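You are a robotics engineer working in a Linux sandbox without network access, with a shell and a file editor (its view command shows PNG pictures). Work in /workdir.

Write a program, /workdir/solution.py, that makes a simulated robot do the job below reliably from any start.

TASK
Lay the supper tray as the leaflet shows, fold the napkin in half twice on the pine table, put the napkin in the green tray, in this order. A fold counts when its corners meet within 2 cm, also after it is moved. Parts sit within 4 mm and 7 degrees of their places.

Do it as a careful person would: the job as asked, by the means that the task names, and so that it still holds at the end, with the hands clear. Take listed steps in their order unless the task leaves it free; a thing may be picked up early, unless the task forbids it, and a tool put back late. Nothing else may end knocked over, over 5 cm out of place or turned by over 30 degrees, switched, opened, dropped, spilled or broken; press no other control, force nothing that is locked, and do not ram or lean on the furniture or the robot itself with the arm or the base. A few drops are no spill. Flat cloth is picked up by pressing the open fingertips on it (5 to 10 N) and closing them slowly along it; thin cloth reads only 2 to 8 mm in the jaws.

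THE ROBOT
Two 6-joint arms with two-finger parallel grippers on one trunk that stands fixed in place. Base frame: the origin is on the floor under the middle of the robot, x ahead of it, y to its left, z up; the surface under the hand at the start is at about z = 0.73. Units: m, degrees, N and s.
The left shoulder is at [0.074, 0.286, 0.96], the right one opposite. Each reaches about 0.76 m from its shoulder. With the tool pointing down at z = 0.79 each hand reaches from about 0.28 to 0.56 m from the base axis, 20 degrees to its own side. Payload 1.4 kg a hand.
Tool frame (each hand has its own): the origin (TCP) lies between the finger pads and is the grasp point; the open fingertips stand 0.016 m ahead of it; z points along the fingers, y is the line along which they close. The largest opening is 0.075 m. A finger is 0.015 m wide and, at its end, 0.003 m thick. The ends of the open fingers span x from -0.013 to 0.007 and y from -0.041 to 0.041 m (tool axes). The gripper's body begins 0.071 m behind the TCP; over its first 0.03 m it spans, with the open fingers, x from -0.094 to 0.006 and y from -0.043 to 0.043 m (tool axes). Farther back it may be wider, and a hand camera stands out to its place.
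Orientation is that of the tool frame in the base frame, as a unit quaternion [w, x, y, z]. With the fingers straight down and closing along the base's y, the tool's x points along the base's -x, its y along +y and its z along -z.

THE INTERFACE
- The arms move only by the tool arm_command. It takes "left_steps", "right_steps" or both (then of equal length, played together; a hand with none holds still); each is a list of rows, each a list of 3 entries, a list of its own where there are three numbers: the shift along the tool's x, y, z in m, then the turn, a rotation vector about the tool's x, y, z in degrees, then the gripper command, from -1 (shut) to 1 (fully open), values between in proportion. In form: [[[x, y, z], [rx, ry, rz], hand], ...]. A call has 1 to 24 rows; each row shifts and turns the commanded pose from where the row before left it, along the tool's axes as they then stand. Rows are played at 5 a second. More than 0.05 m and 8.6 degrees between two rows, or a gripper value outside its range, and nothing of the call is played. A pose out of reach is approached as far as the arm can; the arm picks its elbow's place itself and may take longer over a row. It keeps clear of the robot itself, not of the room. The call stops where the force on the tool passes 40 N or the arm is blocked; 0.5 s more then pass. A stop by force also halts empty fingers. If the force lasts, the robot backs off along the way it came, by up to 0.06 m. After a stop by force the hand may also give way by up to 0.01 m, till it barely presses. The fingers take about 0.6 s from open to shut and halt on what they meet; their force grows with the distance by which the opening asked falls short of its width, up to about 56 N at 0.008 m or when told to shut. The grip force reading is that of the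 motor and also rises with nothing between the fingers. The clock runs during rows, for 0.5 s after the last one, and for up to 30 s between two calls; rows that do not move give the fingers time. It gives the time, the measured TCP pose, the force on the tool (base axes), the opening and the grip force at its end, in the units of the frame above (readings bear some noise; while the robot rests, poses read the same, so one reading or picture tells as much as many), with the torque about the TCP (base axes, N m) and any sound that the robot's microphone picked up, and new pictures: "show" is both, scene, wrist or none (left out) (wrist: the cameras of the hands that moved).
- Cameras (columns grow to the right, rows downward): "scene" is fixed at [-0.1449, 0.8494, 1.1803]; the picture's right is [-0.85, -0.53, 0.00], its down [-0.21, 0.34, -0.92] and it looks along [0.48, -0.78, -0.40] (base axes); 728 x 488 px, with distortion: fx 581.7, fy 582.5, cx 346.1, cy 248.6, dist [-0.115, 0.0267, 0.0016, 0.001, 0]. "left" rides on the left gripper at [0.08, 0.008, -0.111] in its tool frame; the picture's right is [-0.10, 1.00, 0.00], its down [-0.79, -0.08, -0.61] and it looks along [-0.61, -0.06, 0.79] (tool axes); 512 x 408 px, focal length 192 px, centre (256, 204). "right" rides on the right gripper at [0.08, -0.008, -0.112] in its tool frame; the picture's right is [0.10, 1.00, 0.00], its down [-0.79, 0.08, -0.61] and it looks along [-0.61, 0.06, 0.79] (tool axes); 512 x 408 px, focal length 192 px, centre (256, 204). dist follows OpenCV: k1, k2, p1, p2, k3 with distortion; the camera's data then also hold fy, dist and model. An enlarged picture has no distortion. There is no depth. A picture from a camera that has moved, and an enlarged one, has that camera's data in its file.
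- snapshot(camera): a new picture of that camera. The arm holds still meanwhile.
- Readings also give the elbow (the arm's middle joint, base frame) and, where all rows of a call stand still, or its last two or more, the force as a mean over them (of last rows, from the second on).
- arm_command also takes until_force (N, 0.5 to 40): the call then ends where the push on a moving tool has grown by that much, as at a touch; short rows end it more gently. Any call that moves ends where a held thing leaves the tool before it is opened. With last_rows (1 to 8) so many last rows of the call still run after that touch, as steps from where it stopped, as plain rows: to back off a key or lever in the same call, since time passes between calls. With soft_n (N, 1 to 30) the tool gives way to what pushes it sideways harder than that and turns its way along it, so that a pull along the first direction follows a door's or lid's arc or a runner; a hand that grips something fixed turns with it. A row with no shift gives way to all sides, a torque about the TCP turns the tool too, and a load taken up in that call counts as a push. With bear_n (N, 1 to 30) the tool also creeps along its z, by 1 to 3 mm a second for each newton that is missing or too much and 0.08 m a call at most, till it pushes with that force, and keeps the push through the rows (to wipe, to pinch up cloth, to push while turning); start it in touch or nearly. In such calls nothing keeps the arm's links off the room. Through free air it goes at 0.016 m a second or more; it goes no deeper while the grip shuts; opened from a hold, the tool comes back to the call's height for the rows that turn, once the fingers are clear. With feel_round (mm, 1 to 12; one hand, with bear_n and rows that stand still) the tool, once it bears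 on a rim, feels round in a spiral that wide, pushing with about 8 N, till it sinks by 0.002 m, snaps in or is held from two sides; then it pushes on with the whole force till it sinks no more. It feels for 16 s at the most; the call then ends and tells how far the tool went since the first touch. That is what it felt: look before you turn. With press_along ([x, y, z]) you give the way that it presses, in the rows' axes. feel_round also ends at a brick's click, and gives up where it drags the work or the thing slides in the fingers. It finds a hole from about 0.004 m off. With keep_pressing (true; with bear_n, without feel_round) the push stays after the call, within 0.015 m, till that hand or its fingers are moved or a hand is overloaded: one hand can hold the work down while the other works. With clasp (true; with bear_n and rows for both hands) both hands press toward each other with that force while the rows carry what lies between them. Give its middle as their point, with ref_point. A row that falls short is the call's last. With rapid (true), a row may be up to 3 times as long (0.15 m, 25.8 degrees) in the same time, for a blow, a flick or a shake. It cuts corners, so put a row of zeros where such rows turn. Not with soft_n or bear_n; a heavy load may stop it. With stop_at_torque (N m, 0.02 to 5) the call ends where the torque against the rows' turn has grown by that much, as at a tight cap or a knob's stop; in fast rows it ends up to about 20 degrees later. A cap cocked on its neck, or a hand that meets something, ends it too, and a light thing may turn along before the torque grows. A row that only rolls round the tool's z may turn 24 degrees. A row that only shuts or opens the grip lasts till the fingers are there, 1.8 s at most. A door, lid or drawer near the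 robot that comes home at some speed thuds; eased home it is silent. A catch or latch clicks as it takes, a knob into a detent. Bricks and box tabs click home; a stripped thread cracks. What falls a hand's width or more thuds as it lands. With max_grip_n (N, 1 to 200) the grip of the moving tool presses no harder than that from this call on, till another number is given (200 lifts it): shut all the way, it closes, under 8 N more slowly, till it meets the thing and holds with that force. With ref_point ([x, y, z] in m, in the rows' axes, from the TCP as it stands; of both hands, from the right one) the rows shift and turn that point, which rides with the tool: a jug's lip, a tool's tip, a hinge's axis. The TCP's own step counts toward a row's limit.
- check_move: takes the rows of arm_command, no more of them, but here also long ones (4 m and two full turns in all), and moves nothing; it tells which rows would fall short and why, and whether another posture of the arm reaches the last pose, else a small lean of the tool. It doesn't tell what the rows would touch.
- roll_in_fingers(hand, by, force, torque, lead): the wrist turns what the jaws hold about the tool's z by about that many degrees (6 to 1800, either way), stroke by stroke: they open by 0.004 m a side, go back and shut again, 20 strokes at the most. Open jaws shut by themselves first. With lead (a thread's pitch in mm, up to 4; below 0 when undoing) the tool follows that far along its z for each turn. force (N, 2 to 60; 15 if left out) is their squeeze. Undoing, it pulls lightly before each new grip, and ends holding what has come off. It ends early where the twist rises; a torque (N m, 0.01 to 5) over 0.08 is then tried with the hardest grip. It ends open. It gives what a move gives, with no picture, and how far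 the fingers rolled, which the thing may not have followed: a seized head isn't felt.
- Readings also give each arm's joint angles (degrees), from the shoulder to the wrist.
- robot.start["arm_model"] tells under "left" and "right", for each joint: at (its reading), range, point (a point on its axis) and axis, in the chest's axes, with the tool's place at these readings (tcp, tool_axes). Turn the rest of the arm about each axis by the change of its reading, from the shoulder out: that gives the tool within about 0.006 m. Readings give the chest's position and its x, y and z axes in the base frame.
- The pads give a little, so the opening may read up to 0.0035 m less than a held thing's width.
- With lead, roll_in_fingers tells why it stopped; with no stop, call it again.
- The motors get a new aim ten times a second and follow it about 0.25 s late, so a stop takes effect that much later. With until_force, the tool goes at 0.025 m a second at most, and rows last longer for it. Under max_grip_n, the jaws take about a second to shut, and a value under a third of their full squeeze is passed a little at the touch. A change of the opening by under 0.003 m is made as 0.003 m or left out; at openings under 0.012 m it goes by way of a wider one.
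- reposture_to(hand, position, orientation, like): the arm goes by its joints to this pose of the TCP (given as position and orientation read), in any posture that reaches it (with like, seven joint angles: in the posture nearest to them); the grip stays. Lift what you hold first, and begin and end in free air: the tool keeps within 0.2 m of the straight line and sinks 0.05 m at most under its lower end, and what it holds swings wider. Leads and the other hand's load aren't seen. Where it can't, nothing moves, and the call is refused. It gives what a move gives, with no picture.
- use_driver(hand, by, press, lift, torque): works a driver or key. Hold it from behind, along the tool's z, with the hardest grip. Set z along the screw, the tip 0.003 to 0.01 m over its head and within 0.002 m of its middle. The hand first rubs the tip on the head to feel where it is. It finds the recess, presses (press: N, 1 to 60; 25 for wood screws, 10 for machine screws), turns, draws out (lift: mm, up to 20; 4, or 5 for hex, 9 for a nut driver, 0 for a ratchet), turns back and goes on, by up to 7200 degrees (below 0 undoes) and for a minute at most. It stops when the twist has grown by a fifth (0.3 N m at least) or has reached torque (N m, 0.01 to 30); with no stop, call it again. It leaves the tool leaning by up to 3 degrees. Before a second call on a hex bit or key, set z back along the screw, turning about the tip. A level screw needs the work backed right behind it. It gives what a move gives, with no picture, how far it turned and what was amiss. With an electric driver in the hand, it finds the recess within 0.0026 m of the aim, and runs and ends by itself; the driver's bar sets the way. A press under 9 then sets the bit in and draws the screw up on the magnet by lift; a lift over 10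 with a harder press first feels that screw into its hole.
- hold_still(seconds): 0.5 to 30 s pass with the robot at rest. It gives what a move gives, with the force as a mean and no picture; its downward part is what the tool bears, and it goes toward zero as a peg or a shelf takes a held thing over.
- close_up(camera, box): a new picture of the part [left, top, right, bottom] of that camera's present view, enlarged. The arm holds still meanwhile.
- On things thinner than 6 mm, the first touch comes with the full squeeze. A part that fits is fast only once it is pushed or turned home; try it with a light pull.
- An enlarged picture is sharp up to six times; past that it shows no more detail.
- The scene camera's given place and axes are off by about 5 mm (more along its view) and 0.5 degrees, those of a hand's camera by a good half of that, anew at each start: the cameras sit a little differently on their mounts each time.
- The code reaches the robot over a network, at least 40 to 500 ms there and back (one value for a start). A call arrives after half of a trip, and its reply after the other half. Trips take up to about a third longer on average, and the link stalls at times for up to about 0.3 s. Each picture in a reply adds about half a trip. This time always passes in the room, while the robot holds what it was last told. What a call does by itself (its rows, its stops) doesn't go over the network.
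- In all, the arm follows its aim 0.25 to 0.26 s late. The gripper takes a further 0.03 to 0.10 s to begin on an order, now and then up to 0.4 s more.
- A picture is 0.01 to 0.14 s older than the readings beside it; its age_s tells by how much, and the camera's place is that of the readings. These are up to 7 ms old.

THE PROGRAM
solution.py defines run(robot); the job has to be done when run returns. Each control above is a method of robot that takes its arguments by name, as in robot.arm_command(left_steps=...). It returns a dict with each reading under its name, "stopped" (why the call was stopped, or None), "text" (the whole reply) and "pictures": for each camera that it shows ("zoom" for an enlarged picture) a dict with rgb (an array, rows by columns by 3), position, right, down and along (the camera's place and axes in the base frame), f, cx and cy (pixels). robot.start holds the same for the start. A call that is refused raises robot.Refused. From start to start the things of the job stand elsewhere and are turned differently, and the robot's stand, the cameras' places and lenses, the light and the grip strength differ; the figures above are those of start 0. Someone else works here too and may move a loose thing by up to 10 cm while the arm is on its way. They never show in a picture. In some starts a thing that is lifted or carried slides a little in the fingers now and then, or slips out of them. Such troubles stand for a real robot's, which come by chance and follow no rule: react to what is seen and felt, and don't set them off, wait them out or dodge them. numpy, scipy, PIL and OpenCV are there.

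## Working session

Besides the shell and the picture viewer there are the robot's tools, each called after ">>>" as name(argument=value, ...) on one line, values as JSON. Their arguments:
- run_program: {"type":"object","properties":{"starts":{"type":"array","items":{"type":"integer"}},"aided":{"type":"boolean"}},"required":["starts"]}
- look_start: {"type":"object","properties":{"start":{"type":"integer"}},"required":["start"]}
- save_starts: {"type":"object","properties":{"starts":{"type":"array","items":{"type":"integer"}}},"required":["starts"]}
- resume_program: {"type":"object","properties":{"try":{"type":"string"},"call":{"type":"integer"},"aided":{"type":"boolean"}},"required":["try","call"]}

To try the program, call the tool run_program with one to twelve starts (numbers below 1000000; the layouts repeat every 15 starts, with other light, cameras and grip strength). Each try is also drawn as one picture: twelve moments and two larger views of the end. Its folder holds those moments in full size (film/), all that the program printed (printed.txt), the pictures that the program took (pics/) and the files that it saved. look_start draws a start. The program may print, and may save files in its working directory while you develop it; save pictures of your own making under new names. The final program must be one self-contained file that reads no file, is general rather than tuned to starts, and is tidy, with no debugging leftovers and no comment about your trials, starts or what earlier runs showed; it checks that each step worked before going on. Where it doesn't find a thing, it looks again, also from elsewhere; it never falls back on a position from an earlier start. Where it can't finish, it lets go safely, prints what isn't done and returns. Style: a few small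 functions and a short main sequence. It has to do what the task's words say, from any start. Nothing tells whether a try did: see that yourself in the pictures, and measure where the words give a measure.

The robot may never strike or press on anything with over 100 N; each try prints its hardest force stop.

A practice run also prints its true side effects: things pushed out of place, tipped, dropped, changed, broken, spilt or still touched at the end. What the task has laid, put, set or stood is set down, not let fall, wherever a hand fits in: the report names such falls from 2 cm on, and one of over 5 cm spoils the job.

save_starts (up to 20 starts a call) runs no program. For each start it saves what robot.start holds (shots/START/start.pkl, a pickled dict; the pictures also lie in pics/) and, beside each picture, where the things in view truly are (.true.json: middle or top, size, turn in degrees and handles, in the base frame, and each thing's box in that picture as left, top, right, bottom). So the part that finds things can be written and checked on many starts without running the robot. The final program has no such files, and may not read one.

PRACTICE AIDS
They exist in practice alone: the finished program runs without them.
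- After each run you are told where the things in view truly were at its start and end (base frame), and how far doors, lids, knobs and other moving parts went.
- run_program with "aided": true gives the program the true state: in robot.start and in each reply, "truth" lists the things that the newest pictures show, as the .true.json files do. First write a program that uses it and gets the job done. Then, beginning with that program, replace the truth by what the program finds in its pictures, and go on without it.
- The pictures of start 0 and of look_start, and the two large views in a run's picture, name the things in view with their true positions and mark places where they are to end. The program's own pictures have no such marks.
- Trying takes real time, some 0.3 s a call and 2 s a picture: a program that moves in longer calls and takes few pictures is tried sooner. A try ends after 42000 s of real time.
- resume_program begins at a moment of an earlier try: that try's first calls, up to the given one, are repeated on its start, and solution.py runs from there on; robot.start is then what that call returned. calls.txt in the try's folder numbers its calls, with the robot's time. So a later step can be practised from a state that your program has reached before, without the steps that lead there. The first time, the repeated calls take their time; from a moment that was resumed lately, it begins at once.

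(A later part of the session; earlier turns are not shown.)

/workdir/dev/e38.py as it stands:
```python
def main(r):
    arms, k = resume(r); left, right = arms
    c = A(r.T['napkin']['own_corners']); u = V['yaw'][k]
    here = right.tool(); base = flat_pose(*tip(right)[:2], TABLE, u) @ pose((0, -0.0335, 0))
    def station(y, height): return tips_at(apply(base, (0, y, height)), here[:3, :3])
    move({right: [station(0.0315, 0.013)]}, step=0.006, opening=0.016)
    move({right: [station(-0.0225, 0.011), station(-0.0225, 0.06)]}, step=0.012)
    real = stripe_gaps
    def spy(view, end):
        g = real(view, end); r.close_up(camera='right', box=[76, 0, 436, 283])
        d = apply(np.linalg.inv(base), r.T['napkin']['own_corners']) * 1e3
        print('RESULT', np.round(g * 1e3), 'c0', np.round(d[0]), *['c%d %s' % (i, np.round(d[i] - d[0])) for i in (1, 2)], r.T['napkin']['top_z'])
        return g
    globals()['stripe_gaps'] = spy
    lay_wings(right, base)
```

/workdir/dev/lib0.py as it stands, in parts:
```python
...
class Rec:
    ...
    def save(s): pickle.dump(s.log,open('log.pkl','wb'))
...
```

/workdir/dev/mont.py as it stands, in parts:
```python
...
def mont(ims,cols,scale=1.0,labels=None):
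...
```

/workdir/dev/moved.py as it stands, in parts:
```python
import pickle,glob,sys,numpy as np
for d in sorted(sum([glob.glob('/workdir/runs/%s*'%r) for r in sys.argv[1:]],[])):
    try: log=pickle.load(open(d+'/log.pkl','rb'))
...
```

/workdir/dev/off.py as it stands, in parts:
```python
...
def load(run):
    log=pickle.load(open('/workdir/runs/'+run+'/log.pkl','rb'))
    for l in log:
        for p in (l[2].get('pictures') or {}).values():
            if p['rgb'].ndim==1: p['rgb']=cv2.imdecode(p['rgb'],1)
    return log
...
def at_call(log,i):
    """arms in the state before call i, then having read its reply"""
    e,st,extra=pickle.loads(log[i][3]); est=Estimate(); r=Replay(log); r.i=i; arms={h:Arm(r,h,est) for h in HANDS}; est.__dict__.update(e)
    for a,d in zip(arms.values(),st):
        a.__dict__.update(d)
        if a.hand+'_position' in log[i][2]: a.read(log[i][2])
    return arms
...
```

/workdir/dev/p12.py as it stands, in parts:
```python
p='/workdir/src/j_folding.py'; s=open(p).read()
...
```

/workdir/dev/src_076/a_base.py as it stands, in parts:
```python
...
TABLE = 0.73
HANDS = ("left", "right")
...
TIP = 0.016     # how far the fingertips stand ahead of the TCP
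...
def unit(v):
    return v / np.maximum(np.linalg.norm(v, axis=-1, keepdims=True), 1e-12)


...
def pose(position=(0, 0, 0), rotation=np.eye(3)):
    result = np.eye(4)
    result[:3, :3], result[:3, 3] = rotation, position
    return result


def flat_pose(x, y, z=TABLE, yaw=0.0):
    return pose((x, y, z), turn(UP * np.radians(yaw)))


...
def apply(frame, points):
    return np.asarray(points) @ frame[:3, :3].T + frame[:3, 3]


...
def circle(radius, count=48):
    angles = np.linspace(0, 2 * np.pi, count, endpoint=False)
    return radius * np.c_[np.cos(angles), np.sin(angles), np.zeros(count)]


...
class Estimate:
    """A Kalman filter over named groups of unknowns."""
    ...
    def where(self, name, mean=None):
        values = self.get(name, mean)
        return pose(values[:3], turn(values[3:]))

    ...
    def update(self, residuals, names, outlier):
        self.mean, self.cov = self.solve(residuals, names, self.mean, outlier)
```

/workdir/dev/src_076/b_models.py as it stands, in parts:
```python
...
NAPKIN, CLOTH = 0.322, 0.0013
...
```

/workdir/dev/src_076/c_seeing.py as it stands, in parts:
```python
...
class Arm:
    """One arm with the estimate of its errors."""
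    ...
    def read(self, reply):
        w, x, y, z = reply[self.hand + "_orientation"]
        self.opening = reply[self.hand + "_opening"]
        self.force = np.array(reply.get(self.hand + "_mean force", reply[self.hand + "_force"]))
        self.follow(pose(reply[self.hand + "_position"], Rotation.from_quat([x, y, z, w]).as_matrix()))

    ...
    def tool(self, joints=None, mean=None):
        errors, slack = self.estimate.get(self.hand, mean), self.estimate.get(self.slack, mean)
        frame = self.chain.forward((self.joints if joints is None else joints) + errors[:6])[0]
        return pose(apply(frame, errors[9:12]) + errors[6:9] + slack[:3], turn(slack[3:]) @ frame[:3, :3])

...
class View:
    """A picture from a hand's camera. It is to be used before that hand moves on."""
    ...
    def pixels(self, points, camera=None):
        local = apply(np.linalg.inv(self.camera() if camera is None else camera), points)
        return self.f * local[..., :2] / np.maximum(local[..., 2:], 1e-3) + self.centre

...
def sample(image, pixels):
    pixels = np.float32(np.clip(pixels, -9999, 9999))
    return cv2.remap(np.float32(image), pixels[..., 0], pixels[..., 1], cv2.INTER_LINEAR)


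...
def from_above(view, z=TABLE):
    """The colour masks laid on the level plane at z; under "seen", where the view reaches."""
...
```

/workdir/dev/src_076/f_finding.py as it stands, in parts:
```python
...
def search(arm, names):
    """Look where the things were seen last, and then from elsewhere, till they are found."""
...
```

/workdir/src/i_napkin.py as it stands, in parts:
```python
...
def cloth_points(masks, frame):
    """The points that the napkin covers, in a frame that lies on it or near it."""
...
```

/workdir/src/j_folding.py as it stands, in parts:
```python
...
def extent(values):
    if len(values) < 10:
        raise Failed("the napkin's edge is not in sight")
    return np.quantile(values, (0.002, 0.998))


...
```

```bash
cd /workdir/dev; cat > t110.py <<'E'
import glob,re,ast,sys,pickle,types
exec(''.join(open(f).read() for f in sorted(glob.glob('/workdir/src/*.py'))))
def TRACE(*a): pass
np.set_printoptions(linewidth=200,suppress=True)
def arms_at(log,call):
    s=dict(log[0][2]); s['pictures']={c:{**p,'rgb':p['rgb'] if p['rgb'].ndim==3 else cv2.imdecode(p['rgb'],1)} for c,p in s['pictures'].items()}
    rb=types.SimpleNamespace(start=s); e,st,_=pickle.loads(log[call+1][3]); est=Estimate(); arms=[Arm(rb,h,est) for h in HANDS]; est.__dict__.update(e)
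    for a,d in zip(arms,st): a.__dict__.update(d)
    return arms
if __name__=='__main__':
 rows=[]
 for g in sys.argv[1:]:
  for d in sorted(glob.glob('/workdir/runs/%s_start*'%g)):
    t=open(d+'/out.txt').read(); s=int(d.split('start')[-1])
    m=re.search(r'napkin down (\[\[.*\]\])',t)
    if not m or 'napkin FOLD2' not in t: continue
    log=pickle.load(open(d+'/log.pkl','rb'))
    def get(tag,txt,k=0):
        a=re.findall(r'napkin %s (\[\[.*\]\])'%tag,txt); return np.array(ast.literal_eval(a[k])) if a else None
    last=lambda txt:int(re.findall(r'^#(\d+) t=',txt,re.M)[-1])
    pre=t[:m.start()]; f1=get('(?:FOLD1|pressed)',pre,-1); sc=get('scooped',pre,-1); dn=get('down',t); f2=get('FOLD2',t[m.end():]); tr=get('TRAY',t)
    isc=pre.rfind('napkin scooped'); csh=last(pre[:isc]); cpr=last(pre[:pre[:isc].rfind('drift press')]); cdn=last(pre)
    T={x['name']:x for x in log[0][2]['truth']}
    def tipat(call):
        a=arms_at(log,call)[1]; e=a.estimate; tr_=T['supper tray']
        W=flat_pose(*tr_['centre'][:2],TABLE,tr_['yaw']+90)@np.linalg.inv(e.where('tray'))
        return W@a.tool()@pose((0,0,TIP))
    u=unit((f1[1]-f1[0])*[1,1,0]); R=np.array([[u[1],-u[0],0],[u[0],u[1],0],[0,0,1]])
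    rel=lambda p,o:(R@(p-o))*1e3
    yaw=lambda P:np.degrees(np.arctan2(-(R@P[:3,1])[0],(R@P[:3,1])[1]))
    P,S,D=tipat(cpr),tipat(csh),tipat(cdn)
    v=np.r_[rel(P[:3,3],f1[1])[0],rel(S[:3,3],f1[1])[:2],rel(sc[1],f1[1])[0],rel(sc[0],f1[0])[0],rel(D[:3,3],dn[0])[:2],rel(dn[0],f1[0])[:2],rel(f2[1],f2[0])[:2],rel(f2[2],f2[0])[:2],rel(f1[2],f1[1])[0],yaw(S),yaw(D),np.degrees(np.arctan2(-u[0],u[1]))]
    mx=np.linalg.norm(tr[:,None]-tr,axis=2).max()*1e3 if tr is not None else 0
    print(s,'L%-2d'%(s%15),'press %4.0f shut %4.0f %4.0f c1mv %3.0f c0mv %3.0f | down %4.0f %4.0f c0mv %3.0f %3.0f | c1 %3.0f %3.0f c2 %3.0f %3.0f | f1 %3.0f yawS %3.0f D %3.0f strip %3.0f'%tuple(v),'| %2.0f'%mx,re.findall(r'HELD \[(\S+)\] \[',pre)[-1], 'dx %.0f'%(v[5]-v[1]))
    rows.append(np.r_[s,v,mx])
 np.save('r110.npy',rows)
E
python3 t110.py 038 042 058 076
```

```text
196 L1  press  -75 shut  -74  -25 c1mv -15 c0mv   0 | down  -69   40 c0mv   0   5 | c1   5  -8 c2   6   1 | f1  -3 yawS  -1 D  -1 strip   1 |  0 2.8 dx 5
197 L2  press  -79 shut  -80  -21 c1mv -13 c0mv   2 | down  -71   41 c0mv   1   6 | c1  10  -2 c2   9   9 | f1   0 yawS  -0 D  -1 strip   5 | 58 2.6 dx 9
198 L3  press  -76 shut  -78  -19 c1mv -16 c0mv   2 | down  -72   44 c0mv   1   8 | c1   4  -2 c2  -1   7 | f1  -3 yawS  -1 D  -1 strip   0 | 14 2.6 dx 7
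200 L5  press  -75 shut  -76  -20 c1mv -20 c0mv   2 | down  -71   41 c0mv   2  13 | c1  -3  -7 c2 -10   5 | f1  -7 yawS  -1 D  -2 strip   8 | 15 3.0 dx 5
201 L6  press  -69 shut  -70  -24 c1mv -16 c0mv   0 | down  -68   42 c0mv  -1   5 | c1  -0  -8 c2   1   4 | f1   2 yawS  -1 D  -2 strip   3 | 18 2.5 dx 2
203 L8  press  -74 shut  -75  -19 c1mv -17 c0mv   0 | down  -71   43 c0mv   0   6 | c1   3  -6 c2   1   7 | f1  -4 yawS  -1 D  -2 strip   1 | 17 2.3 dx 4
205 L10 press  -75 shut  -79  -15 c1mv -17 c0mv   4 | down  -71   47 c0mv   3  16 | c1   6   4 c2  -0   9 | f1  -3 yawS  -0 D  -1 strip  11 | 15 2.2 dx 8
207 L12 press  -75 shut  -74  -24 c1mv -14 c0mv   0 | down  -69   41 c0mv  -1   3 | c1   5  -4 c2   2   7 | f1  -2 yawS  -1 D  -1 strip  -0 | 17 2.9 dx 5
208 L13 press  -78 shut  -79  -20 c1mv -16 c0mv   2 | down  -70   43 c0mv   1   8 | c1   8  -0 c2   4  10 | f1  -4 yawS  -0 D  -1 strip   0 | 16 2.7 dx 9
209 L14 press  -76 shut  -79  -19 c1mv -23 c0mv   3 | down  -71   43 c0mv   3  12 | c1   6  -3 c2   3   8 | f1  -5 yawS  -0 D  -1 strip   4 | 15 2.4 dx 8
210 L0  press  -75 shut  -72  -18 c1mv -26 c0mv  -1 | down  -69   42 c0mv  -1  24 | c1   0  -7 c2  -2   8 | f1  -7 yawS  -1 D  -1 strip   5 | 15 2.7 dx 3
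211 L1  press  -78 shut  -78  -21 c1mv -17 c0mv   0 | down  -72   42 c0mv   0   6 | c1   6  -5 c2   5   6 | f1  -3 yawS  -0 D  -1 strip  -0 | 15 2.3 dx 5
212 L2  press  -75 shut  -75  -22 c1mv -16 c0mv  -0 | down  -72   41 c0mv   0   5 | c1  -1 -10 c2  -3  13 | f1  -6 yawS  -1 D  -1 strip   4 | 22 2.7 dx 4
213 L3  press  -77 shut  -80  -19 c1mv -26 c0mv   2 | down  -72   45 c0mv   1   6 | c1   6  -3 c2   0   9 | f1  -7 yawS  -0 D  -1 strip   0 | 19 2.7 dx 9
216 L6  press  -71 shut  -71  -17 c1mv -19 c0mv   1 | down  -68   41 c0mv   0  17 | c1  -6 -33 c2 -16 -32 | f1  -4 yawS  -1 D  -2 strip   5 | 40 2.3 dx 4
218 L8  press  -78 shut  -80  -19 c1mv -19 c0mv   1 | down  -70   43 c0mv  -0   8 | c1   8  -1 c2   1   7 | f1  -3 yawS  -0 D  -0 strip  -1 | 18 2.7 dx 10
219 L9  press  -77 shut  -78  -20 c1mv -16 c0mv  -1 | down  -71   39 c0mv  -1   9 | c1   6  -7 c2   5  -2 | f1  -2 yawS  -0 D  -0 strip  11 | 21 2.7 dx 7
220 L10 press  -70 shut  -72  -12 c1mv -16 c0mv   3 | down  -68   44 c0mv   2  11 | c1   5  -8 c2  -7   9 | f1  -7 yawS  -1 D  -1 strip  15 | 22 2.4 dx 4
223 L13 press  -76 shut  -79  -21 c1mv -18 c0mv  -1 | down  -71   42 c0mv  -1   8 | c1   4  -5 c2   2   5 | f1  -4 yawS  -0 D  -1 strip   0 | 15 2.5 dx 8
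227 L2  press  -76 shut  -76  -21 c1mv -25 c0mv   2 | down  -72   42 c0mv   3   7 | c1  -2 -34 c2 -10 -35 | f1  -5 yawS  -1 D  -1 strip   5 | 34 2.3 dx 4
229 L4  press  -75 shut  -76  -14 c1mv -13 c0mv   2 | down  -71   42 c0mv   2   9 | c1   2  -5 c2  -2  13 | f1  -2 yawS  -0 D  -1 strip  11 | 17 2.6 dx 5
230 L5  press  -81 shut  -81  -17 c1mv -16 c0mv   2 | down  -74   41 c0mv   2  11 | c1 -12  63 c2 -14  75 | f1  -3 yawS  -0 D  -1 strip  11 |  0 2.6 dx 7
231 L6  press  -72 shut  -74   -7 c1mv  -5 c0mv   2 | down  -75   46 c0mv   1   9 | c1  -5  11 c2 -26   5 | f1 -15 yawS  -2 D  -2 strip   5 | 28 2.1 dx -1
234 L9  press  -77 shut  -75  -25 c1mv -22 c0mv   3 | down  -80   44 c0mv   3  22 | c1  -7  -7 c2 -10  12 | f1  -8 yawS  -2 D  -2 strip  10 | 22 2.4 dx -5
235 L10 press  -81 shut  -85  -18 c1mv -17 c0mv   2 | down  -76   44 c0mv   1   9 | c1   5  -0 c2   3   9 | f1  -3 yawS  -1 D  -1 strip  12 | 15 2.7 dx 9
237 L12 press  -78 shut  -77  -22 c1mv -21 c0mv  -1 | down  -73   42 c0mv  -1  17 | c1   1  -6 c2  -2   2 | f1  -2 yawS  -1 D  -1 strip  -0 | 14 3.0 dx 4
242 L2  press  -77 shut  -78  -20 c1mv -15 c0mv   1 | down  -76   43 c0mv   2   6 | c1  -1 -10 c2  -1   3 | f1  -1 yawS  -1 D  -2 strip   5 | 19 2.2 dx 2
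244 L4  press  -76 shut  -77  -13 c1mv -13 c0mv  -0 | down  -77   42 c0mv   1  18 | c1 -59  64 c2 -47  89 | f1  -8 yawS  -2 D  -2 strip  11 |  0 2.0 dx -0
245 L5  press  -83 shut  -86  -17 c1mv -25 c0mv   1 | down  -76   45 c0mv   1   8 | c1   1  -3 c2   4  12 | f1  -2 yawS  -0 D  -1 strip  10 | 20 3.2 dx 9
250 L10 press  -69 shut  -70  -10 c1mv  -5 c0mv   4 | down  -76   42 c0mv   4  22 | c1  -9   1 c2 -45   2 | f1 -28 yawS  -3 D  -3 strip  13 | 36 2.3 dx -6
257 L2  press  -76 shut  -77  -21 c1mv -15 c0mv   1 | down  -80   42 c0mv   0   7 | c1  -5  -9 c2  -7   2 | f1  -3 yawS  -2 D  -2 strip   3 | 13 2.4 dx -3
260 L5  press  -78 shut  -76  -16 c1mv -15 c0mv   2 | down  -77   43 c0mv   3  15 | c1  -5  -5 c2  -3  -0 | f1  -0 yawS  -1 D  -1 strip  11 |  5 2.8 dx -1
261 L6  press  -78 shut  -78  -17 c1mv -19 c0mv   2 | down  -77   43 c0mv   1   9 | c1  -6  -6 c2  -9   5 | f1  -3 yawS  -1 D  -2 strip   4 | 14 2.6 dx 1
264 L9  press  -85 shut  -87  -19 c1mv -18 c0mv  -0 | down  -74   43 c0mv  -1   5 | c1  12  -0 c2  10  11 | f1  -3 yawS  -0 D  -0 strip  11 | 26 2.7 dx 13
265 L10 press  -80 shut  -82  -22 c1mv -31 c0mv   0 | down  -73   45 c0mv   1  12 | c1   2  -5 c2   9  15 | f1   3 yawS   0 D  -0 strip  13 | 24 2.4 dx 9
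272 L2  press  -75 shut  -75  -20 c1mv -17 c0mv   2 | down  -78   42 c0mv   2  12 | c1  -6  -8 c2 -12   6 | f1  -6 yawS  -2 D  -2 strip   4 | 14 3.2 dx -3
275 L5  press  -84 shut  -85  -17 c1mv -14 c0mv  -2 | down  -72   45 c0mv  -2  13 | c1   9   2 c2   4  13 | f1  -3 yawS   0 D  -1 strip  11 | 21 2.8 dx 13
276 L6  press  -80 shut  -81  -18 c1mv -14 c0mv   1 | down  -76   45 c0mv   1   8 | c1   4  -2 c2  -0   6 | f1  -3 yawS  -0 D  -1 strip   5 | 11 2.8 dx 5
279 L9  press  -78 shut  -76  -18 c1mv -22 c0mv  -3 | down  -74   44 c0mv  -2  20 | c1  -3  -5 c2  -6   6 | f1  -3 yawS  -1 D  -2 strip   9 | 10 2.9 dx 1
280 L10 press  -78 shut  -77  -19 c1mv -28 c0mv   2 | down  -74   46 c0mv   2   9 | c1 -34  10 c2  -3  17 | f1   0 yawS   0 D  -0 strip  12 | 15 2.7 dx 3
287 L2  press  -78 shut  -78  -18 c1mv -22 c0mv   2 | down  -82   43 c0mv   2  12 | c1 -10  -9 c2 -13   0 | f1  -4 yawS  -1 D  -2 strip   6 | 15 2.7 dx -4
```

```bash
cd /workdir/dev; grep -n "def from_above" -A32 ../src/*.py | cut -d- -f3- | cut -c1-170; grep -n "^def look" -A14 ../src/f_finding.py; grep -n "class View" -A25 ../src/c_seeing.py; cat top.py; cat mont.py
```

```text
../src/c_seeing.py:263:def from_above(view, z=TABLE):
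    """The colour masks laid on the level plane at z; under "seen", where the view reaches."""
    pixels = view.pixels(np.dstack([GRID, np.full(GRID.shape[:2], z)]))
    seen = sample(view.open_pixels(), pixels) > 0.99
    masks = {name: seen & (sample(mask, pixels) > 0.5) for name, mask in view.colours().items()}
    masks["cloth"] &= sample(cv2.erode(unhidden(view, "napkin"), None), pixels) > 0.99
    return {"seen": seen, "rgb": sample(view.rgb, pixels), **masks}


def stencil(outlines, yaw, margin):
    """Grid masks of some convex outlines turned by yaw, and of a band round them."""
    size = int((np.linalg.norm(np.concatenate(outlines), axis=1).max() + margin) / CELL) + 2
    inside = np.zeros((2 * size + 1, 2 * size + 1), np.uint8)
    for outline in outlines:
        cells = outline[:, :2] @ flat_pose(0, 0, 0, yaw)[:2, :2].T / CELL + size
        cv2.fillConvexPoly(inside, np.int32(cells[:, ::-1].round()), 1)
    distance = cv2.distanceTransform(1 - inside, cv2.DIST_L2, 3) * CELL
    return np.float32(inside), np.float32((distance > 0.4 * margin) & (distance < margin))


def best_match(mask, around, seen, outlines, yaws=(0,), margin=0.02):
    """Where the outlines are filled by one mask and surrounded by the other: (score, x, y, yaw)."""
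    def share(image, kernel):
        total, visible = (cv2.filter2D(np.float32(a), -1, kernel, borderType=cv2.BORDER_CONSTANT)
                          for a in (image & seen, seen))
        return total / np.maximum(visible, 0.6 * kernel.sum())

    matches = []
    for yaw in yaws:
        inside, band = stencil(outlines, yaw, margin)
        score = share(mask, inside) * share(around, band)
        score = cv2.GaussianBlur(score, (0, 0), 2)
        cell = np.unravel_index(score.argmax(), score.shape)
138:def look(arm, reply=None):
139-    """The reply's picture, or else a new one; the trays in it tell the arm's present errors."""
140-    view = View(arm, reply["pictures"][arm.hand]) if reply else glance(arm)
141-    view.trays = [name for name in TRAYS if fit(view, name, 0.007, 0.45)]
142-    return view
143-
144-
145-def measure(arm, name, frame, least=0.77):
146-    """Find a thing close to where it is expected, in an enlarged picture; in the fingers it may have slid down."""
147-    estimate = arm.estimate
148-    view = glance(arm, np.concatenate([apply(frame, BODIES[name] + margin) for margin in circle(0.018, 4)]))
149-    outlines = STICK_OUTLINES if name in STICKS else [held_edges(name) if holding(arm) else EDGES[name]]
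150-    if holding(arm):
151-        sigma, guesses = HELD, [(0.004, 0), (0.008, 0), (0.008, -0.01 * UP)]
152-    elif name in STICKS:
117:class View:
118-    """A picture from a hand's camera. It is to be used before that hand moves on."""
119-
120-    def __init__(self, arm, picture):
121-        arm.follow(camera_reading(picture) @ np.linalg.inv(arm.mount))
122-        self.arm, self.f, self.centre = arm, picture["f"], np.array([picture["cx"], picture["cy"]]) - 0.5
123-        self.rgb = cv2.GaussianBlur(picture["rgb"] * arm.gains, (0, 0), 0.7)
124-
125-    def camera(self, mean=None):
126-        return self.arm.tool(mean=mean) @ self.arm.camera_in_tool(mean)
127-
128-    def pixels(self, points, camera=None):
129-        local = apply(np.linalg.inv(self.camera() if camera is None else camera), points)
130-        return self.f * local[..., :2] / np.maximum(local[..., 2:], 1e-3) + self.centre
131-
132-    def on_plane(self, pixels, z):
133-        camera = self.camera()
134-        rays = np.c_[(pixels - self.centre) / self.f, np.ones(len(pixels))] @ camera[:3, :3].T
135-        return camera[:3, 3] + rays * (z - camera[2, 3]) / np.minimum(rays[:, 2:], -1e-3)
136-
137-    def open_pixels(self):
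138-        """1 where the hand's own gripper doesn't hide the room."""
139-        mask = np.ones(self.rgb.shape[:2], np.float32)
140-        for piece in gripper_pieces(self.arm.opening):
141-            outline = cv2.convexHull(np.int32(self.pixels(piece, self.arm.camera_in_tool()).round()))
142-            cv2.fillConvexPoly(mask, outline, 0)
"""top.py cols scale run:i,j,.. -> rectified overview pictures (x up, y left)"""
from off import *
VERB[0]=False
ims=[];lab=[]
for a in sys.argv[3:]:
    run,idx=a.split(':'); log=load(run.replace('_','_start'))
    for i in map(int,idx.split(',')):
        arms=at_call(log,min(i+1,len(log)-1)); P=log[i][2]['pictures']; e=arms['left'].estimate
        x0=e.get('tray')[0]-.1; y0=(e.get('tray')[1]+e.get('green tray')[1])/2
        G=np.stack(np.meshgrid(np.arange(x0+.56,x0,-.001),np.arange(y0+.31,y0-.37,-.001),indexing='ij'),-1); G=np.dstack([G,np.full(G.shape[:2],TABLE)])
        out=np.zeros(G.shape,np.float32); have=np.zeros(G.shape[:2],bool)
        for h in ('right','left'):
            if h not in P: continue
            v=View(arms[h],P[h]); px=v.pixels(G); ok=sample(v.open_pixels(),px)>.99
            use=ok&(~have|(G[...,1]>y0)); out[use]=sample(P[h]['rgb']*arms[h].gains,px)[use]; have|=ok
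        ims.append(np.uint8(np.clip(out[...,::-1],0,255))); lab.append('%s:%d'%(run.split('_')[1],i))
cv2.imwrite('/workdir/dev/m1.jpg',mont(ims,int(sys.argv[1]),float(sys.argv[2]),lab))
import sys,cv2,numpy as np
def mont(ims,cols,scale=1.0,labels=None):
    h=max(i.shape[0] for i in ims);w=max(i.shape[1] for i in ims)
    rows=(len(ims)+cols-1)//cols
    o=np.zeros((rows*h,cols*w,3),np.uint8)
    for k,i in enumerate(ims):
        if i.ndim==2:i=np.dstack([i]*3)
        i=i.copy()
        if labels: cv2.putText(i,str(labels[k]),(5,25),0,0.8,(0,255,255),2)
        o[k//cols*h:k//cols*h+i.shape[0],k%cols*w:k%cols*w+i.shape[1]]=i
    return cv2.resize(o,None,fx=scale,fy=scale,interpolation=cv2.INTER_AREA if scale<1 else cv2.INTER_CUBIC)
if __name__=='__main__':
    out,cols,scale=sys.argv[1:4]
    fs=sys.argv[4:]
    cv2.imwrite(out,mont([cv2.imread(f) for f in fs],int(cols),float(scale),[f[-22:] for f in fs]))
```

```bash
cd /workdir/dev; cat off.py; grep -n "^GRID\|^CELL" ../src/*.py; cat > t111.py <<'E'
from off import *
import re,ast,glob
VERB[0]=False
ims=[];lab=[];rows=[]
for g in sys.argv[1].split(','):
  for d in sorted(glob.glob('/workdir/runs/%s*'%g.replace('_','_start'))):
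    t=open(d+'/out.txt').read(); s=int(d.split('start')[-1])
    m=re.search(r'napkin down (\[\[.*\]\])',t)
    if not m or 'napkin FOLD2' not in t: continue
    log=load(d.split('/')[-1]); pre=t[:m.start()]
    def get(tag,txt,k=0):
        a=re.findall(r'napkin %s (\[\[.*\]\])'%tag,txt); return np.array(ast.literal_eval(a[k])) if a else None
    shown=lambda txt:int(re.findall(r"^#(\d+) t=\S+ \{'show': 'wrist'\}",txt,re.M)[-1])
    f1=get('(?:FOLD1|pressed)',pre,-1); u=f1[1]-f1[0]; yaw=np.degrees(np.arctan2(-u[0],u[1])); T={x['name']:x for x in log[0][2]['truth']}['supper tray']
    out=[]
    for call,k,side in ((shown(pre[:pre.rfind('napkin scooped')]),1,1),(shown(pre),0,-1)):
        arm=at_call(log,call+2 if False else call+1)['right']; v=View(arm,log[call][2]['pictures']['right'])
        c=np.array([x for x in log[call][2]['truth'] if x['name']=='napkin'][0]['own_corners']) if any(x['name']=='napkin' for x in log[call][2]['truth']) else f1
        W=arm.estimate.where('tray')@np.linalg.inv(flat_pose(*T['centre'][:2],TABLE,T['yaw']+90))
        F=W@flat_pose(*c[k][:2],TABLE,yaw)
        G=np.stack(np.meshgrid(np.arange(.04,-.2,-.001),np.arange(.08,-.08,-.001),indexing='ij'),-1); G=apply(F,np.dstack([G,np.zeros(G.shape[:2])]))
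        im=np.uint8(np.clip(sample(v.rgb,v.pixels(G))[...,::-1],0,255)).copy(); cv2.circle(im,(80,40),2,(0,0,255),-1); ims.append(im); lab.append(str(s) if k else '')
        x,y=cloth_points(from_above(v,TABLE+2*CLOTH),F@pose((-.08,0,0))).T; y=-side*y
        out+=[(extent(x[(y>a)&(y<b)])[1]-.08)*1e3 if ((y>a)&(y<b)).sum()>10 else np.nan for a,b in ((.005,.02),(.01,.03),(.02,.04))]
    print(s,np.round(out,1),np.round(np.subtract(out[3:],out[:3]),1)); rows.append(out)
r=np.array(rows); print(np.nanmean(r,0).round(1),np.nanstd(r,0).round(1),np.nanstd(r[:,3:]-r[:,:3],0).round(1))
cv2.imwrite('m1.jpg',mont(ims,10,1.15,lab))
E
python3 t111.py 076,058
```

```text
"""offline helpers: exec the sources, draw fits"""
import glob,pickle,sys,time,json
from mont import mont
SHOWN=[];VERB=[True]
def TRACE(kind,*a):
    if kind=='fit':
        view,name,mean,points,pixels,found,matched,res=a
        TRACE.last=(name,len(found),int(found.sum()),int(matched),round(float(np.median(abs(res))),2))
        if VERB[0]: print('   fit',*TRACE.last)
        if not hasattr(view,'im'): view.im=cv2.resize(np.uint8(np.clip(view.rgb[...,::-1],0,255)),None,fx=2,fy=2,interpolation=cv2.INTER_CUBIC); SHOWN.append(view.im)
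        u=view.pixels(apply(view.arm.estimate.where(name,mean),points),view.camera(mean))
        for p,q,f in zip(u,pixels,found):
            cv2.circle(view.im,tuple(np.int32(p*2+1).tolist()),2 if view.f<250 else 5,(255,255,0) if f else (255,0,255),-1)
            if f: cv2.circle(view.im,tuple(np.int32(q*2+1).tolist()),1,(0,0,255),-1)
    elif VERB[0]: print('  ',kind,*a)
for f in sorted(glob.glob('/workdir/src/*.py')): exec(compile(open(f).read(),f,'exec'))
np.set_printoptions(linewidth=200,suppress=True,precision=4)
A=np.array
def load(run):
    log=pickle.load(open('/workdir/runs/'+run+'/log.pkl','rb'))
    for l in log:
        for p in (l[2].get('pictures') or {}).values():
            if p['rgb'].ndim==1: p['rgb']=cv2.imdecode(p['rgb'],1)
    return log
def arm_str(a):
    e=a.estimate.get(a.hand); return ' '.join(str(np.round(v,1)) for v in(np.degrees(e[:6]),e[6:9]*1e3,e[9:12]*1e3,e[12:15]*1e3,np.degrees(e[15:])))
class Replay:
    class Refused(Exception): pass
    def __init__(s,log): s.log=log; s.i=0; s.start=log[0][2]
    def __getattr__(s,n):
        def f(**k):
            s.i+=1; assert s.log[s.i][0]==n,(s.i,n,s.log[s.i][0]); return s.log[s.i][2]
        return f
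def at_call(log,i):
    """arms in the state before call i, then having read its reply"""
    e,st,extra=pickle.loads(log[i][3]); est=Estimate(); r=Replay(log); r.i=i; arms={h:Arm(r,h,est) for h in HANDS}; est.__dict__.update(e)
    for a,d in zip(arms.values(),st):
        a.__dict__.update(d)
        if a.hand+'_position' in log[i][2]: a.read(log[i][2])
    return arms
def view_at(log,i,h=None):
    arms=at_call(log,i); h=log[i][1].get('camera',h); P=log[i][2]['pictures']
    return View(arms[h],P.get('zoom') or P[h])
def truth_at(log,i):
    T={}
    for l in log[:i+1]:
        st=[t for t in l[2].get('truth') or [] if t['name']=='long chopstick']
        if st: T['sticks']=st
        for t in l[2].get('truth') or []: T[t['name']]=t
    return T
../src/c_seeing.py:259:CELL = 0.002
../src/c_seeing.py:260:GRID = np.stack(np.meshgrid(np.arange(0.1, 0.9, CELL), np.arange(-0.7, 0.6, CELL), indexing="ij"), axis=-1)
260 [-0.9 -2.1 -3.7 -7.8 -7.3 -7.3] [-6.9 -5.2 -3.6]
261 [-0.6 -1.  -1.7 -5.3 -4.7 -4. ] [-4.7 -3.7 -2.3]
264 [-1.2 -2.1 -4.  -4.2 -3.8 -3.4] [-3.  -1.7  0.6]
265 [ 3.9  4.8  5.3 -5.1 -3.1 -2.4] [-9.  -7.9 -7.8]
272 [ 1.1  0.5 -0.3 -6.8 -6.  -5.4] [-7.8 -6.5 -5. ]
275 [ 0.1 -0.1 -1.6 -1.2 -0.8 -0.8] [-1.2 -0.7  0.8]
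276 [-0.2 -0.8 -1.6 -4.  -4.6 -4.3] [-3.9 -3.8 -2.6]
279 [ 0.1 -0.3 -1.8 -4.3 -4.5 -4.9] [-4.4 -4.1 -3.1]
280 [-0.7 -0.9 -1.6 -4.4 -3.9 -2.9] [-3.6 -3.  -1.3]
287 [ 0.7  0.3 -0.2 -8.7 -7.7 -7.7] [-9.3 -8.  -7.4]
230 [-1.3 -2.2 -4.1 -4.1 -4.2 -4.8] [-2.8 -2.  -0.8]
231 [-1.4 -1.5 -2.4 -4.3 -4.  -4.7] [-2.9 -2.6 -2.3]
234 [-2.1 -1.3 -1.  -4.5 -3.9 -4. ] [-2.4 -2.6 -3.1]
235 [-2.4 -2.6 -4.4 -6.2 -5.6 -5.3] [-3.8 -3.  -0.9]
237 [-4.  -4.  -4.  -4.8 -4.8 -4.9] [-0.8 -0.8 -0.9]
242 [-0.6 -0.9 -1.8 -6.4 -5.8 -5.8] [-5.8 -5.  -4.1]
244 [ 3.8  3.6  4.5 -6.4 -6.7 -7. ] [-10.2 -10.3 -11.5]
245 [-0.7 -1.2 -2.9 -3.9 -3.3 -3.8] [-3.1 -2.1 -0.9]
250 [-3.  -4.5 -6.5 -7.4 -5.8 -5.7] [-4.5 -1.3  0.8]
257 [-1.1 -1.5 -2.  -6.3 -6.2 -7.6] [-5.2 -4.8 -5.5]
[-0.5 -0.9 -1.8 -5.3 -4.8 -4.8] [1.9 2.1 2.7 1.7 1.6 1.7] [2.6 2.5 3.1]
```

View /workdir/dev/m1.jpg

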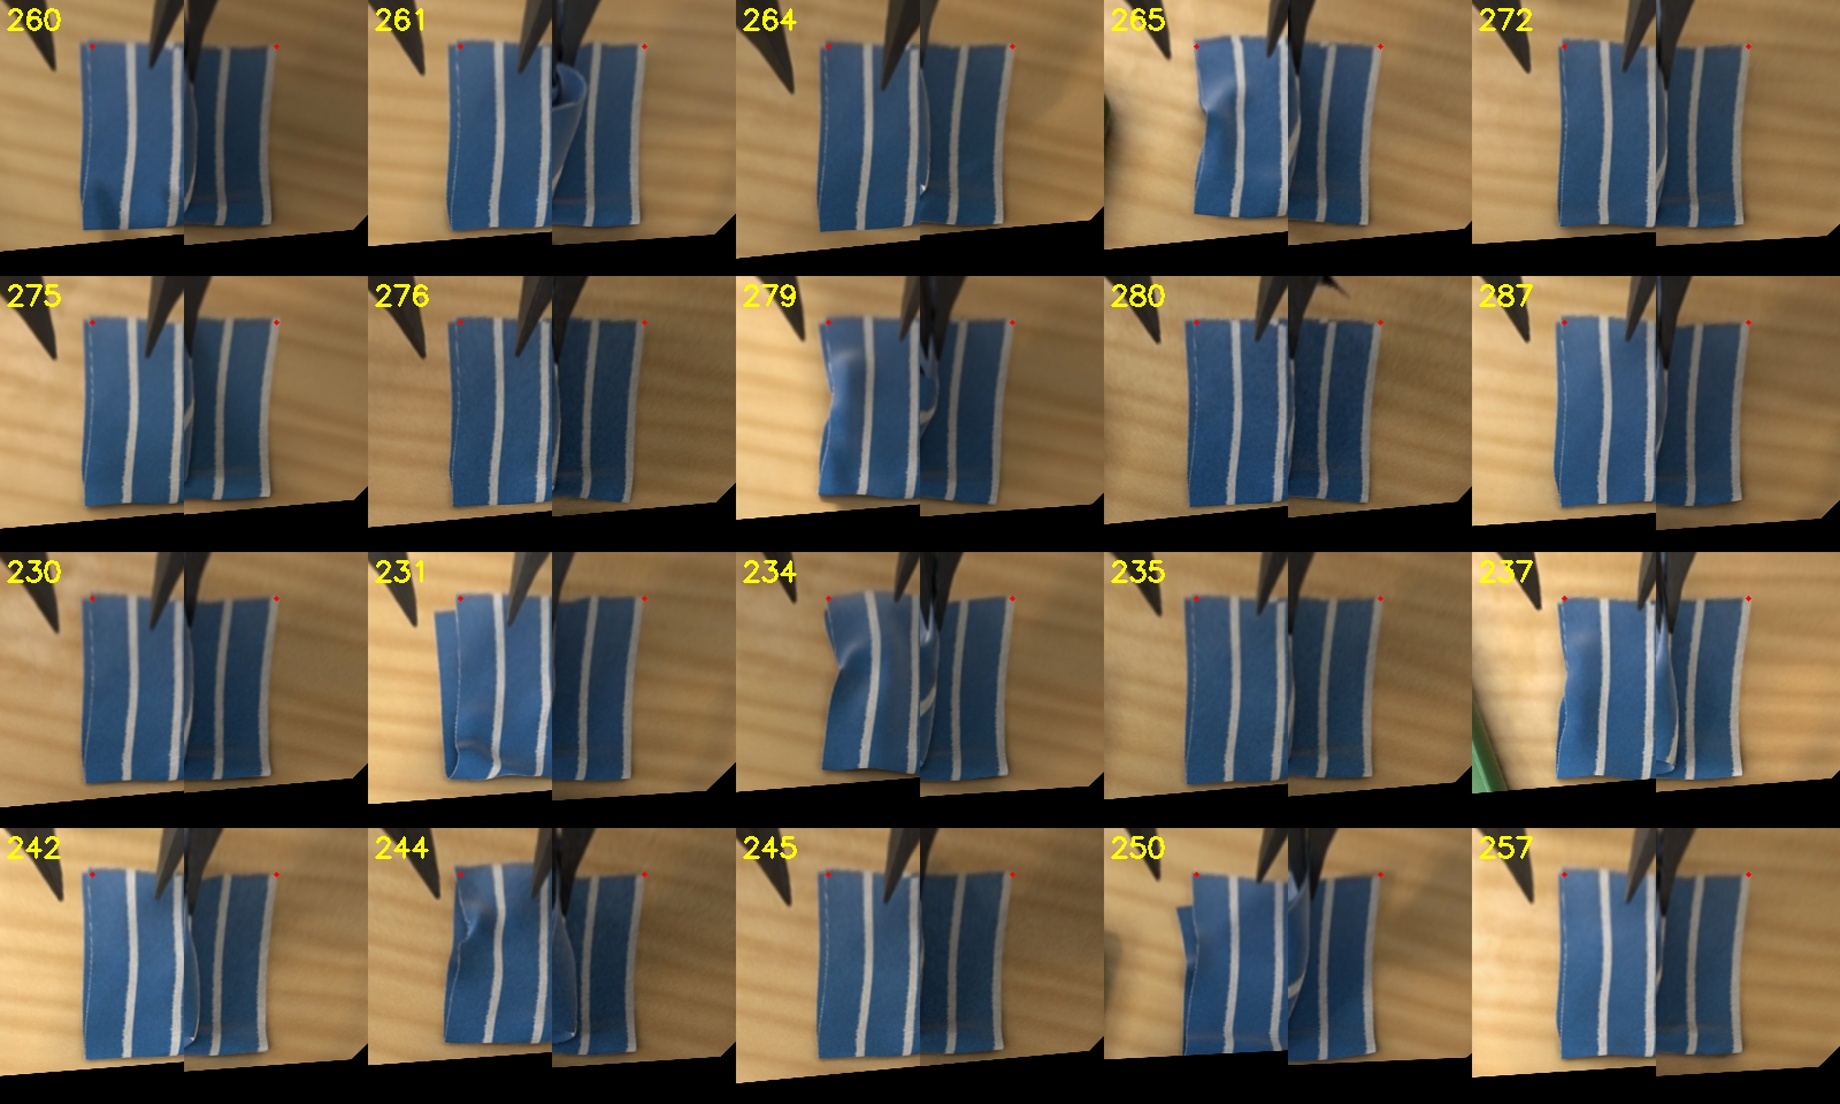

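```bash
cd /workdir/dev; cat > t112.py <<'E'
import glob,re,ast,sys,numpy as np
np.set_printoptions(linewidth=200,suppress=True)
R0={int(r[0]):r for r in np.load('r110.npy')}; rows=[]
for g in sys.argv[1:]:
  for d in sorted(glob.glob('/workdir/runs/%s_start*'%g)):
    t=open(d+'/out.txt').read(); s=int(d.split('start')[-1]); m=re.search(r'napkin FOLD1 (\[\[.*\]\])',t)
    if not m or s not in R0: continue
    f1=np.array(ast.literal_eval(m[1]))[:,:2]*1e3; c=np.array(eval(re.findall(r'corners (\[\[.*?\]\])',t[:m.start()])[-1]),float)
    u=(f1[1]-f1[0])/np.linalg.norm(f1[1]-f1[0]); R=np.array([[u[1],-u[0]],u])
    ty=float(re.findall(r'fit . tray.*\[ *\S+ +\S+ +(\S+) *\]',t[:m.start()])[-1])
    x=((c-f1[0])@R.T)[:,0]; far=x[0]-x[3]+np.radians(ty)*322; near=x[1]-x[2]+np.radians(ty)*322
    r=R0[s]; dx=r[6]-r[2]; c1=r[10]
    print(s,x.round(),'tray yaw',ty,'far l-r %.1f near %.1f'%(far,near),'dx %.0f c1 %.0f'%(dx,c1)); 
    if abs(c1-dx)<12: rows.append((far,near,dx,c1,r[11],r[13],r[-1]))
r=np.array(rows); print(r.mean(0).round(1),r.std(0).round(1))
for k in (2,3):
    A=np.c_[r[:,:2],np.ones(len(r))]; w=np.linalg.lstsq(A,r[:,k],rcond=None)[0]; print(w.round(2),(A@w-r[:,k]).std())
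E
python3 t112.py 038 042 058 076
```

```text
196 [   5. -150. -155.   -0.] tray yaw -0.2 far l-r 4.0 near 3.9 dx 5 c1 5
197 [   1. -155. -151.   -5.] tray yaw 0.3 far l-r 6.9 near -2.2 dx 9 c1 10
198 [   4. -149. -156.   -1.] tray yaw -0.0 far l-r 5.1 near 7.0 dx 7 c1 4
200 [   4. -142. -154.    2.] tray yaw -0.3 far l-r 0.3 near 10.4 dx 5 c1 -3
201 [   9. -148. -150.    2.] tray yaw 0.5 far l-r 9.0 near 4.9 dx 2 c1 -0
203 [   3. -148. -156.    1.] tray yaw 0.1 far l-r 2.8 near 8.7 dx 4 c1 3
205 [  10. -146. -144.    8.] tray yaw 0.3 far l-r 3.4 near 0.5 dx 8 c1 6
207 [   2. -153. -158.   -1.] tray yaw -0.1 far l-r 2.4 near 4.4 dx 5 c1 5
208 [   3. -148. -154.    1.] tray yaw -0.1 far l-r 1.5 near 5.5 dx 9 c1 8
209 [  -1. -154. -155.   -1.] tray yaw 0.2 far l-r 1.1 near 2.4 dx 8 c1 6
210 [   4. -149. -153.    2.] tray yaw 0.3 far l-r 3.7 near 6.1 dx 3 c1 0
211 [   2. -155. -158.   -3.] tray yaw -0.2 far l-r 3.9 near 1.9 dx 5 c1 6
212 [   4. -156. -156.   -1.] tray yaw 0.3 far l-r 6.2 near 2.0 dx 4 c1 -1
213 [   1. -148. -154.   -3.] tray yaw -0.0 far l-r 4.0 near 6.0 dx 9 c1 6
216 [   9. -143. -148.    5.] tray yaw 0.3 far l-r 5.0 near 7.3 dx 4 c1 -6
218 [   2. -155. -154.   -1.] tray yaw 0.2 far l-r 4.0 near 0.1 dx 10 c1 8
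219 [   3. -158. -155.    3.] tray yaw 0.4 far l-r 2.1 near -0.9 dx 7 c1 6
220 [  10. -138. -148.    7.] tray yaw 0.2 far l-r 4.5 near 10.4 dx 4 c1 5
223 [   4. -151. -158.   -1.] tray yaw -0.1 far l-r 4.5 near 6.5 dx 8 c1 4
227 [  -2. -157. -159.   -1.] tray yaw 0.2 far l-r 0.1 near 2.5 dx 4 c1 -2
229 [   2. -158. -156.    1.] tray yaw 0.2 far l-r 2.3 near -0.6 dx 5 c1 2
230 [   8. -150. -152.    3.] tray yaw -0.2 far l-r 3.4 near 1.1 dx 7 c1 -12
231 [   0. -149. -153.    4.] tray yaw 0.4 far l-r -1.2 near 6.8 dx -1 c1 -5
234 [   8. -147. -151.    3.] tray yaw 0.5 far l-r 7.8 near 7.2 dx -5 c1 -7
235 [   8. -152. -151.    7.] tray yaw 0.2 far l-r 2.3 near -0.2 dx 9 c1 5
237 [   3. -154. -156.   -3.] tray yaw -0.2 far l-r 4.8 near 0.8 dx 4 c1 1
242 [  -0. -155. -155.   -4.] tray yaw 0.3 far l-r 5.4 near 1.1 dx 2 c1 -1
244 [   0. -157. -161.   -3.] tray yaw 0.3 far l-r 5.6 near 5.2 dx -0 c1 -59
245 [   5. -149. -153.   -1.] tray yaw -0.2 far l-r 5.1 near 2.9 dx 9 c1 1
250 [   8. -165. -155.    6.] tray yaw 0.2 far l-r 3.0 near -8.7 dx -6 c1 -9
257 [  -1. -151. -156.   -8.] tray yaw 0.3 far l-r 8.9 near 6.7 dx -3 c1 -5
260 [   8. -151. -154.    3.] tray yaw -0.4 far l-r 3.1 near 0.2 dx -1 c1 -5
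261 [   6. -149. -150.   -3.] tray yaw 0.3 far l-r 10.5 near 2.1 dx 1 c1 -6
264 [   3. -157. -152.    4.] tray yaw 0.3 far l-r 1.2 near -3.1 dx 13 c1 12
265 [  11. -152. -150.   10.] tray yaw 0.2 far l-r 2.7 near -1.1 dx 9 c1 2
272 [  -0. -149. -158.   -4.] tray yaw 0.3 far l-r 5.1 near 10.7 dx -3 c1 -6
275 [   5. -147. -152.    4.] tray yaw -0.1 far l-r 1.4 near 4.1 dx 13 c1 9
276 [   6. -151. -150.    5.] tray yaw 0.3 far l-r 2.7 near 0.7 dx 5 c1 4
279 [   6. -151. -153.    5.] tray yaw 0.4 far l-r 3.2 near 4.3 dx 1 c1 -3
280 [  10. -151. -152.    8.] tray yaw 0.2 far l-r 2.6 near 1.7 dx 3 c1 -34
287 [  -2. -152. -158.   -2.] tray yaw 0.3 far l-r 1.6 near 7.1 dx -4 c1 -10
[ 3.8  3.4  4.4  1.3 -5.6  4.7 19.1] [2.5 4.1 4.6 5.5 7.8 9.9 9.8]
[-0.49 -0.2   6.96] 4.323911096473333
[-0.45 -0.27  3.94] 5.264497280730676
```

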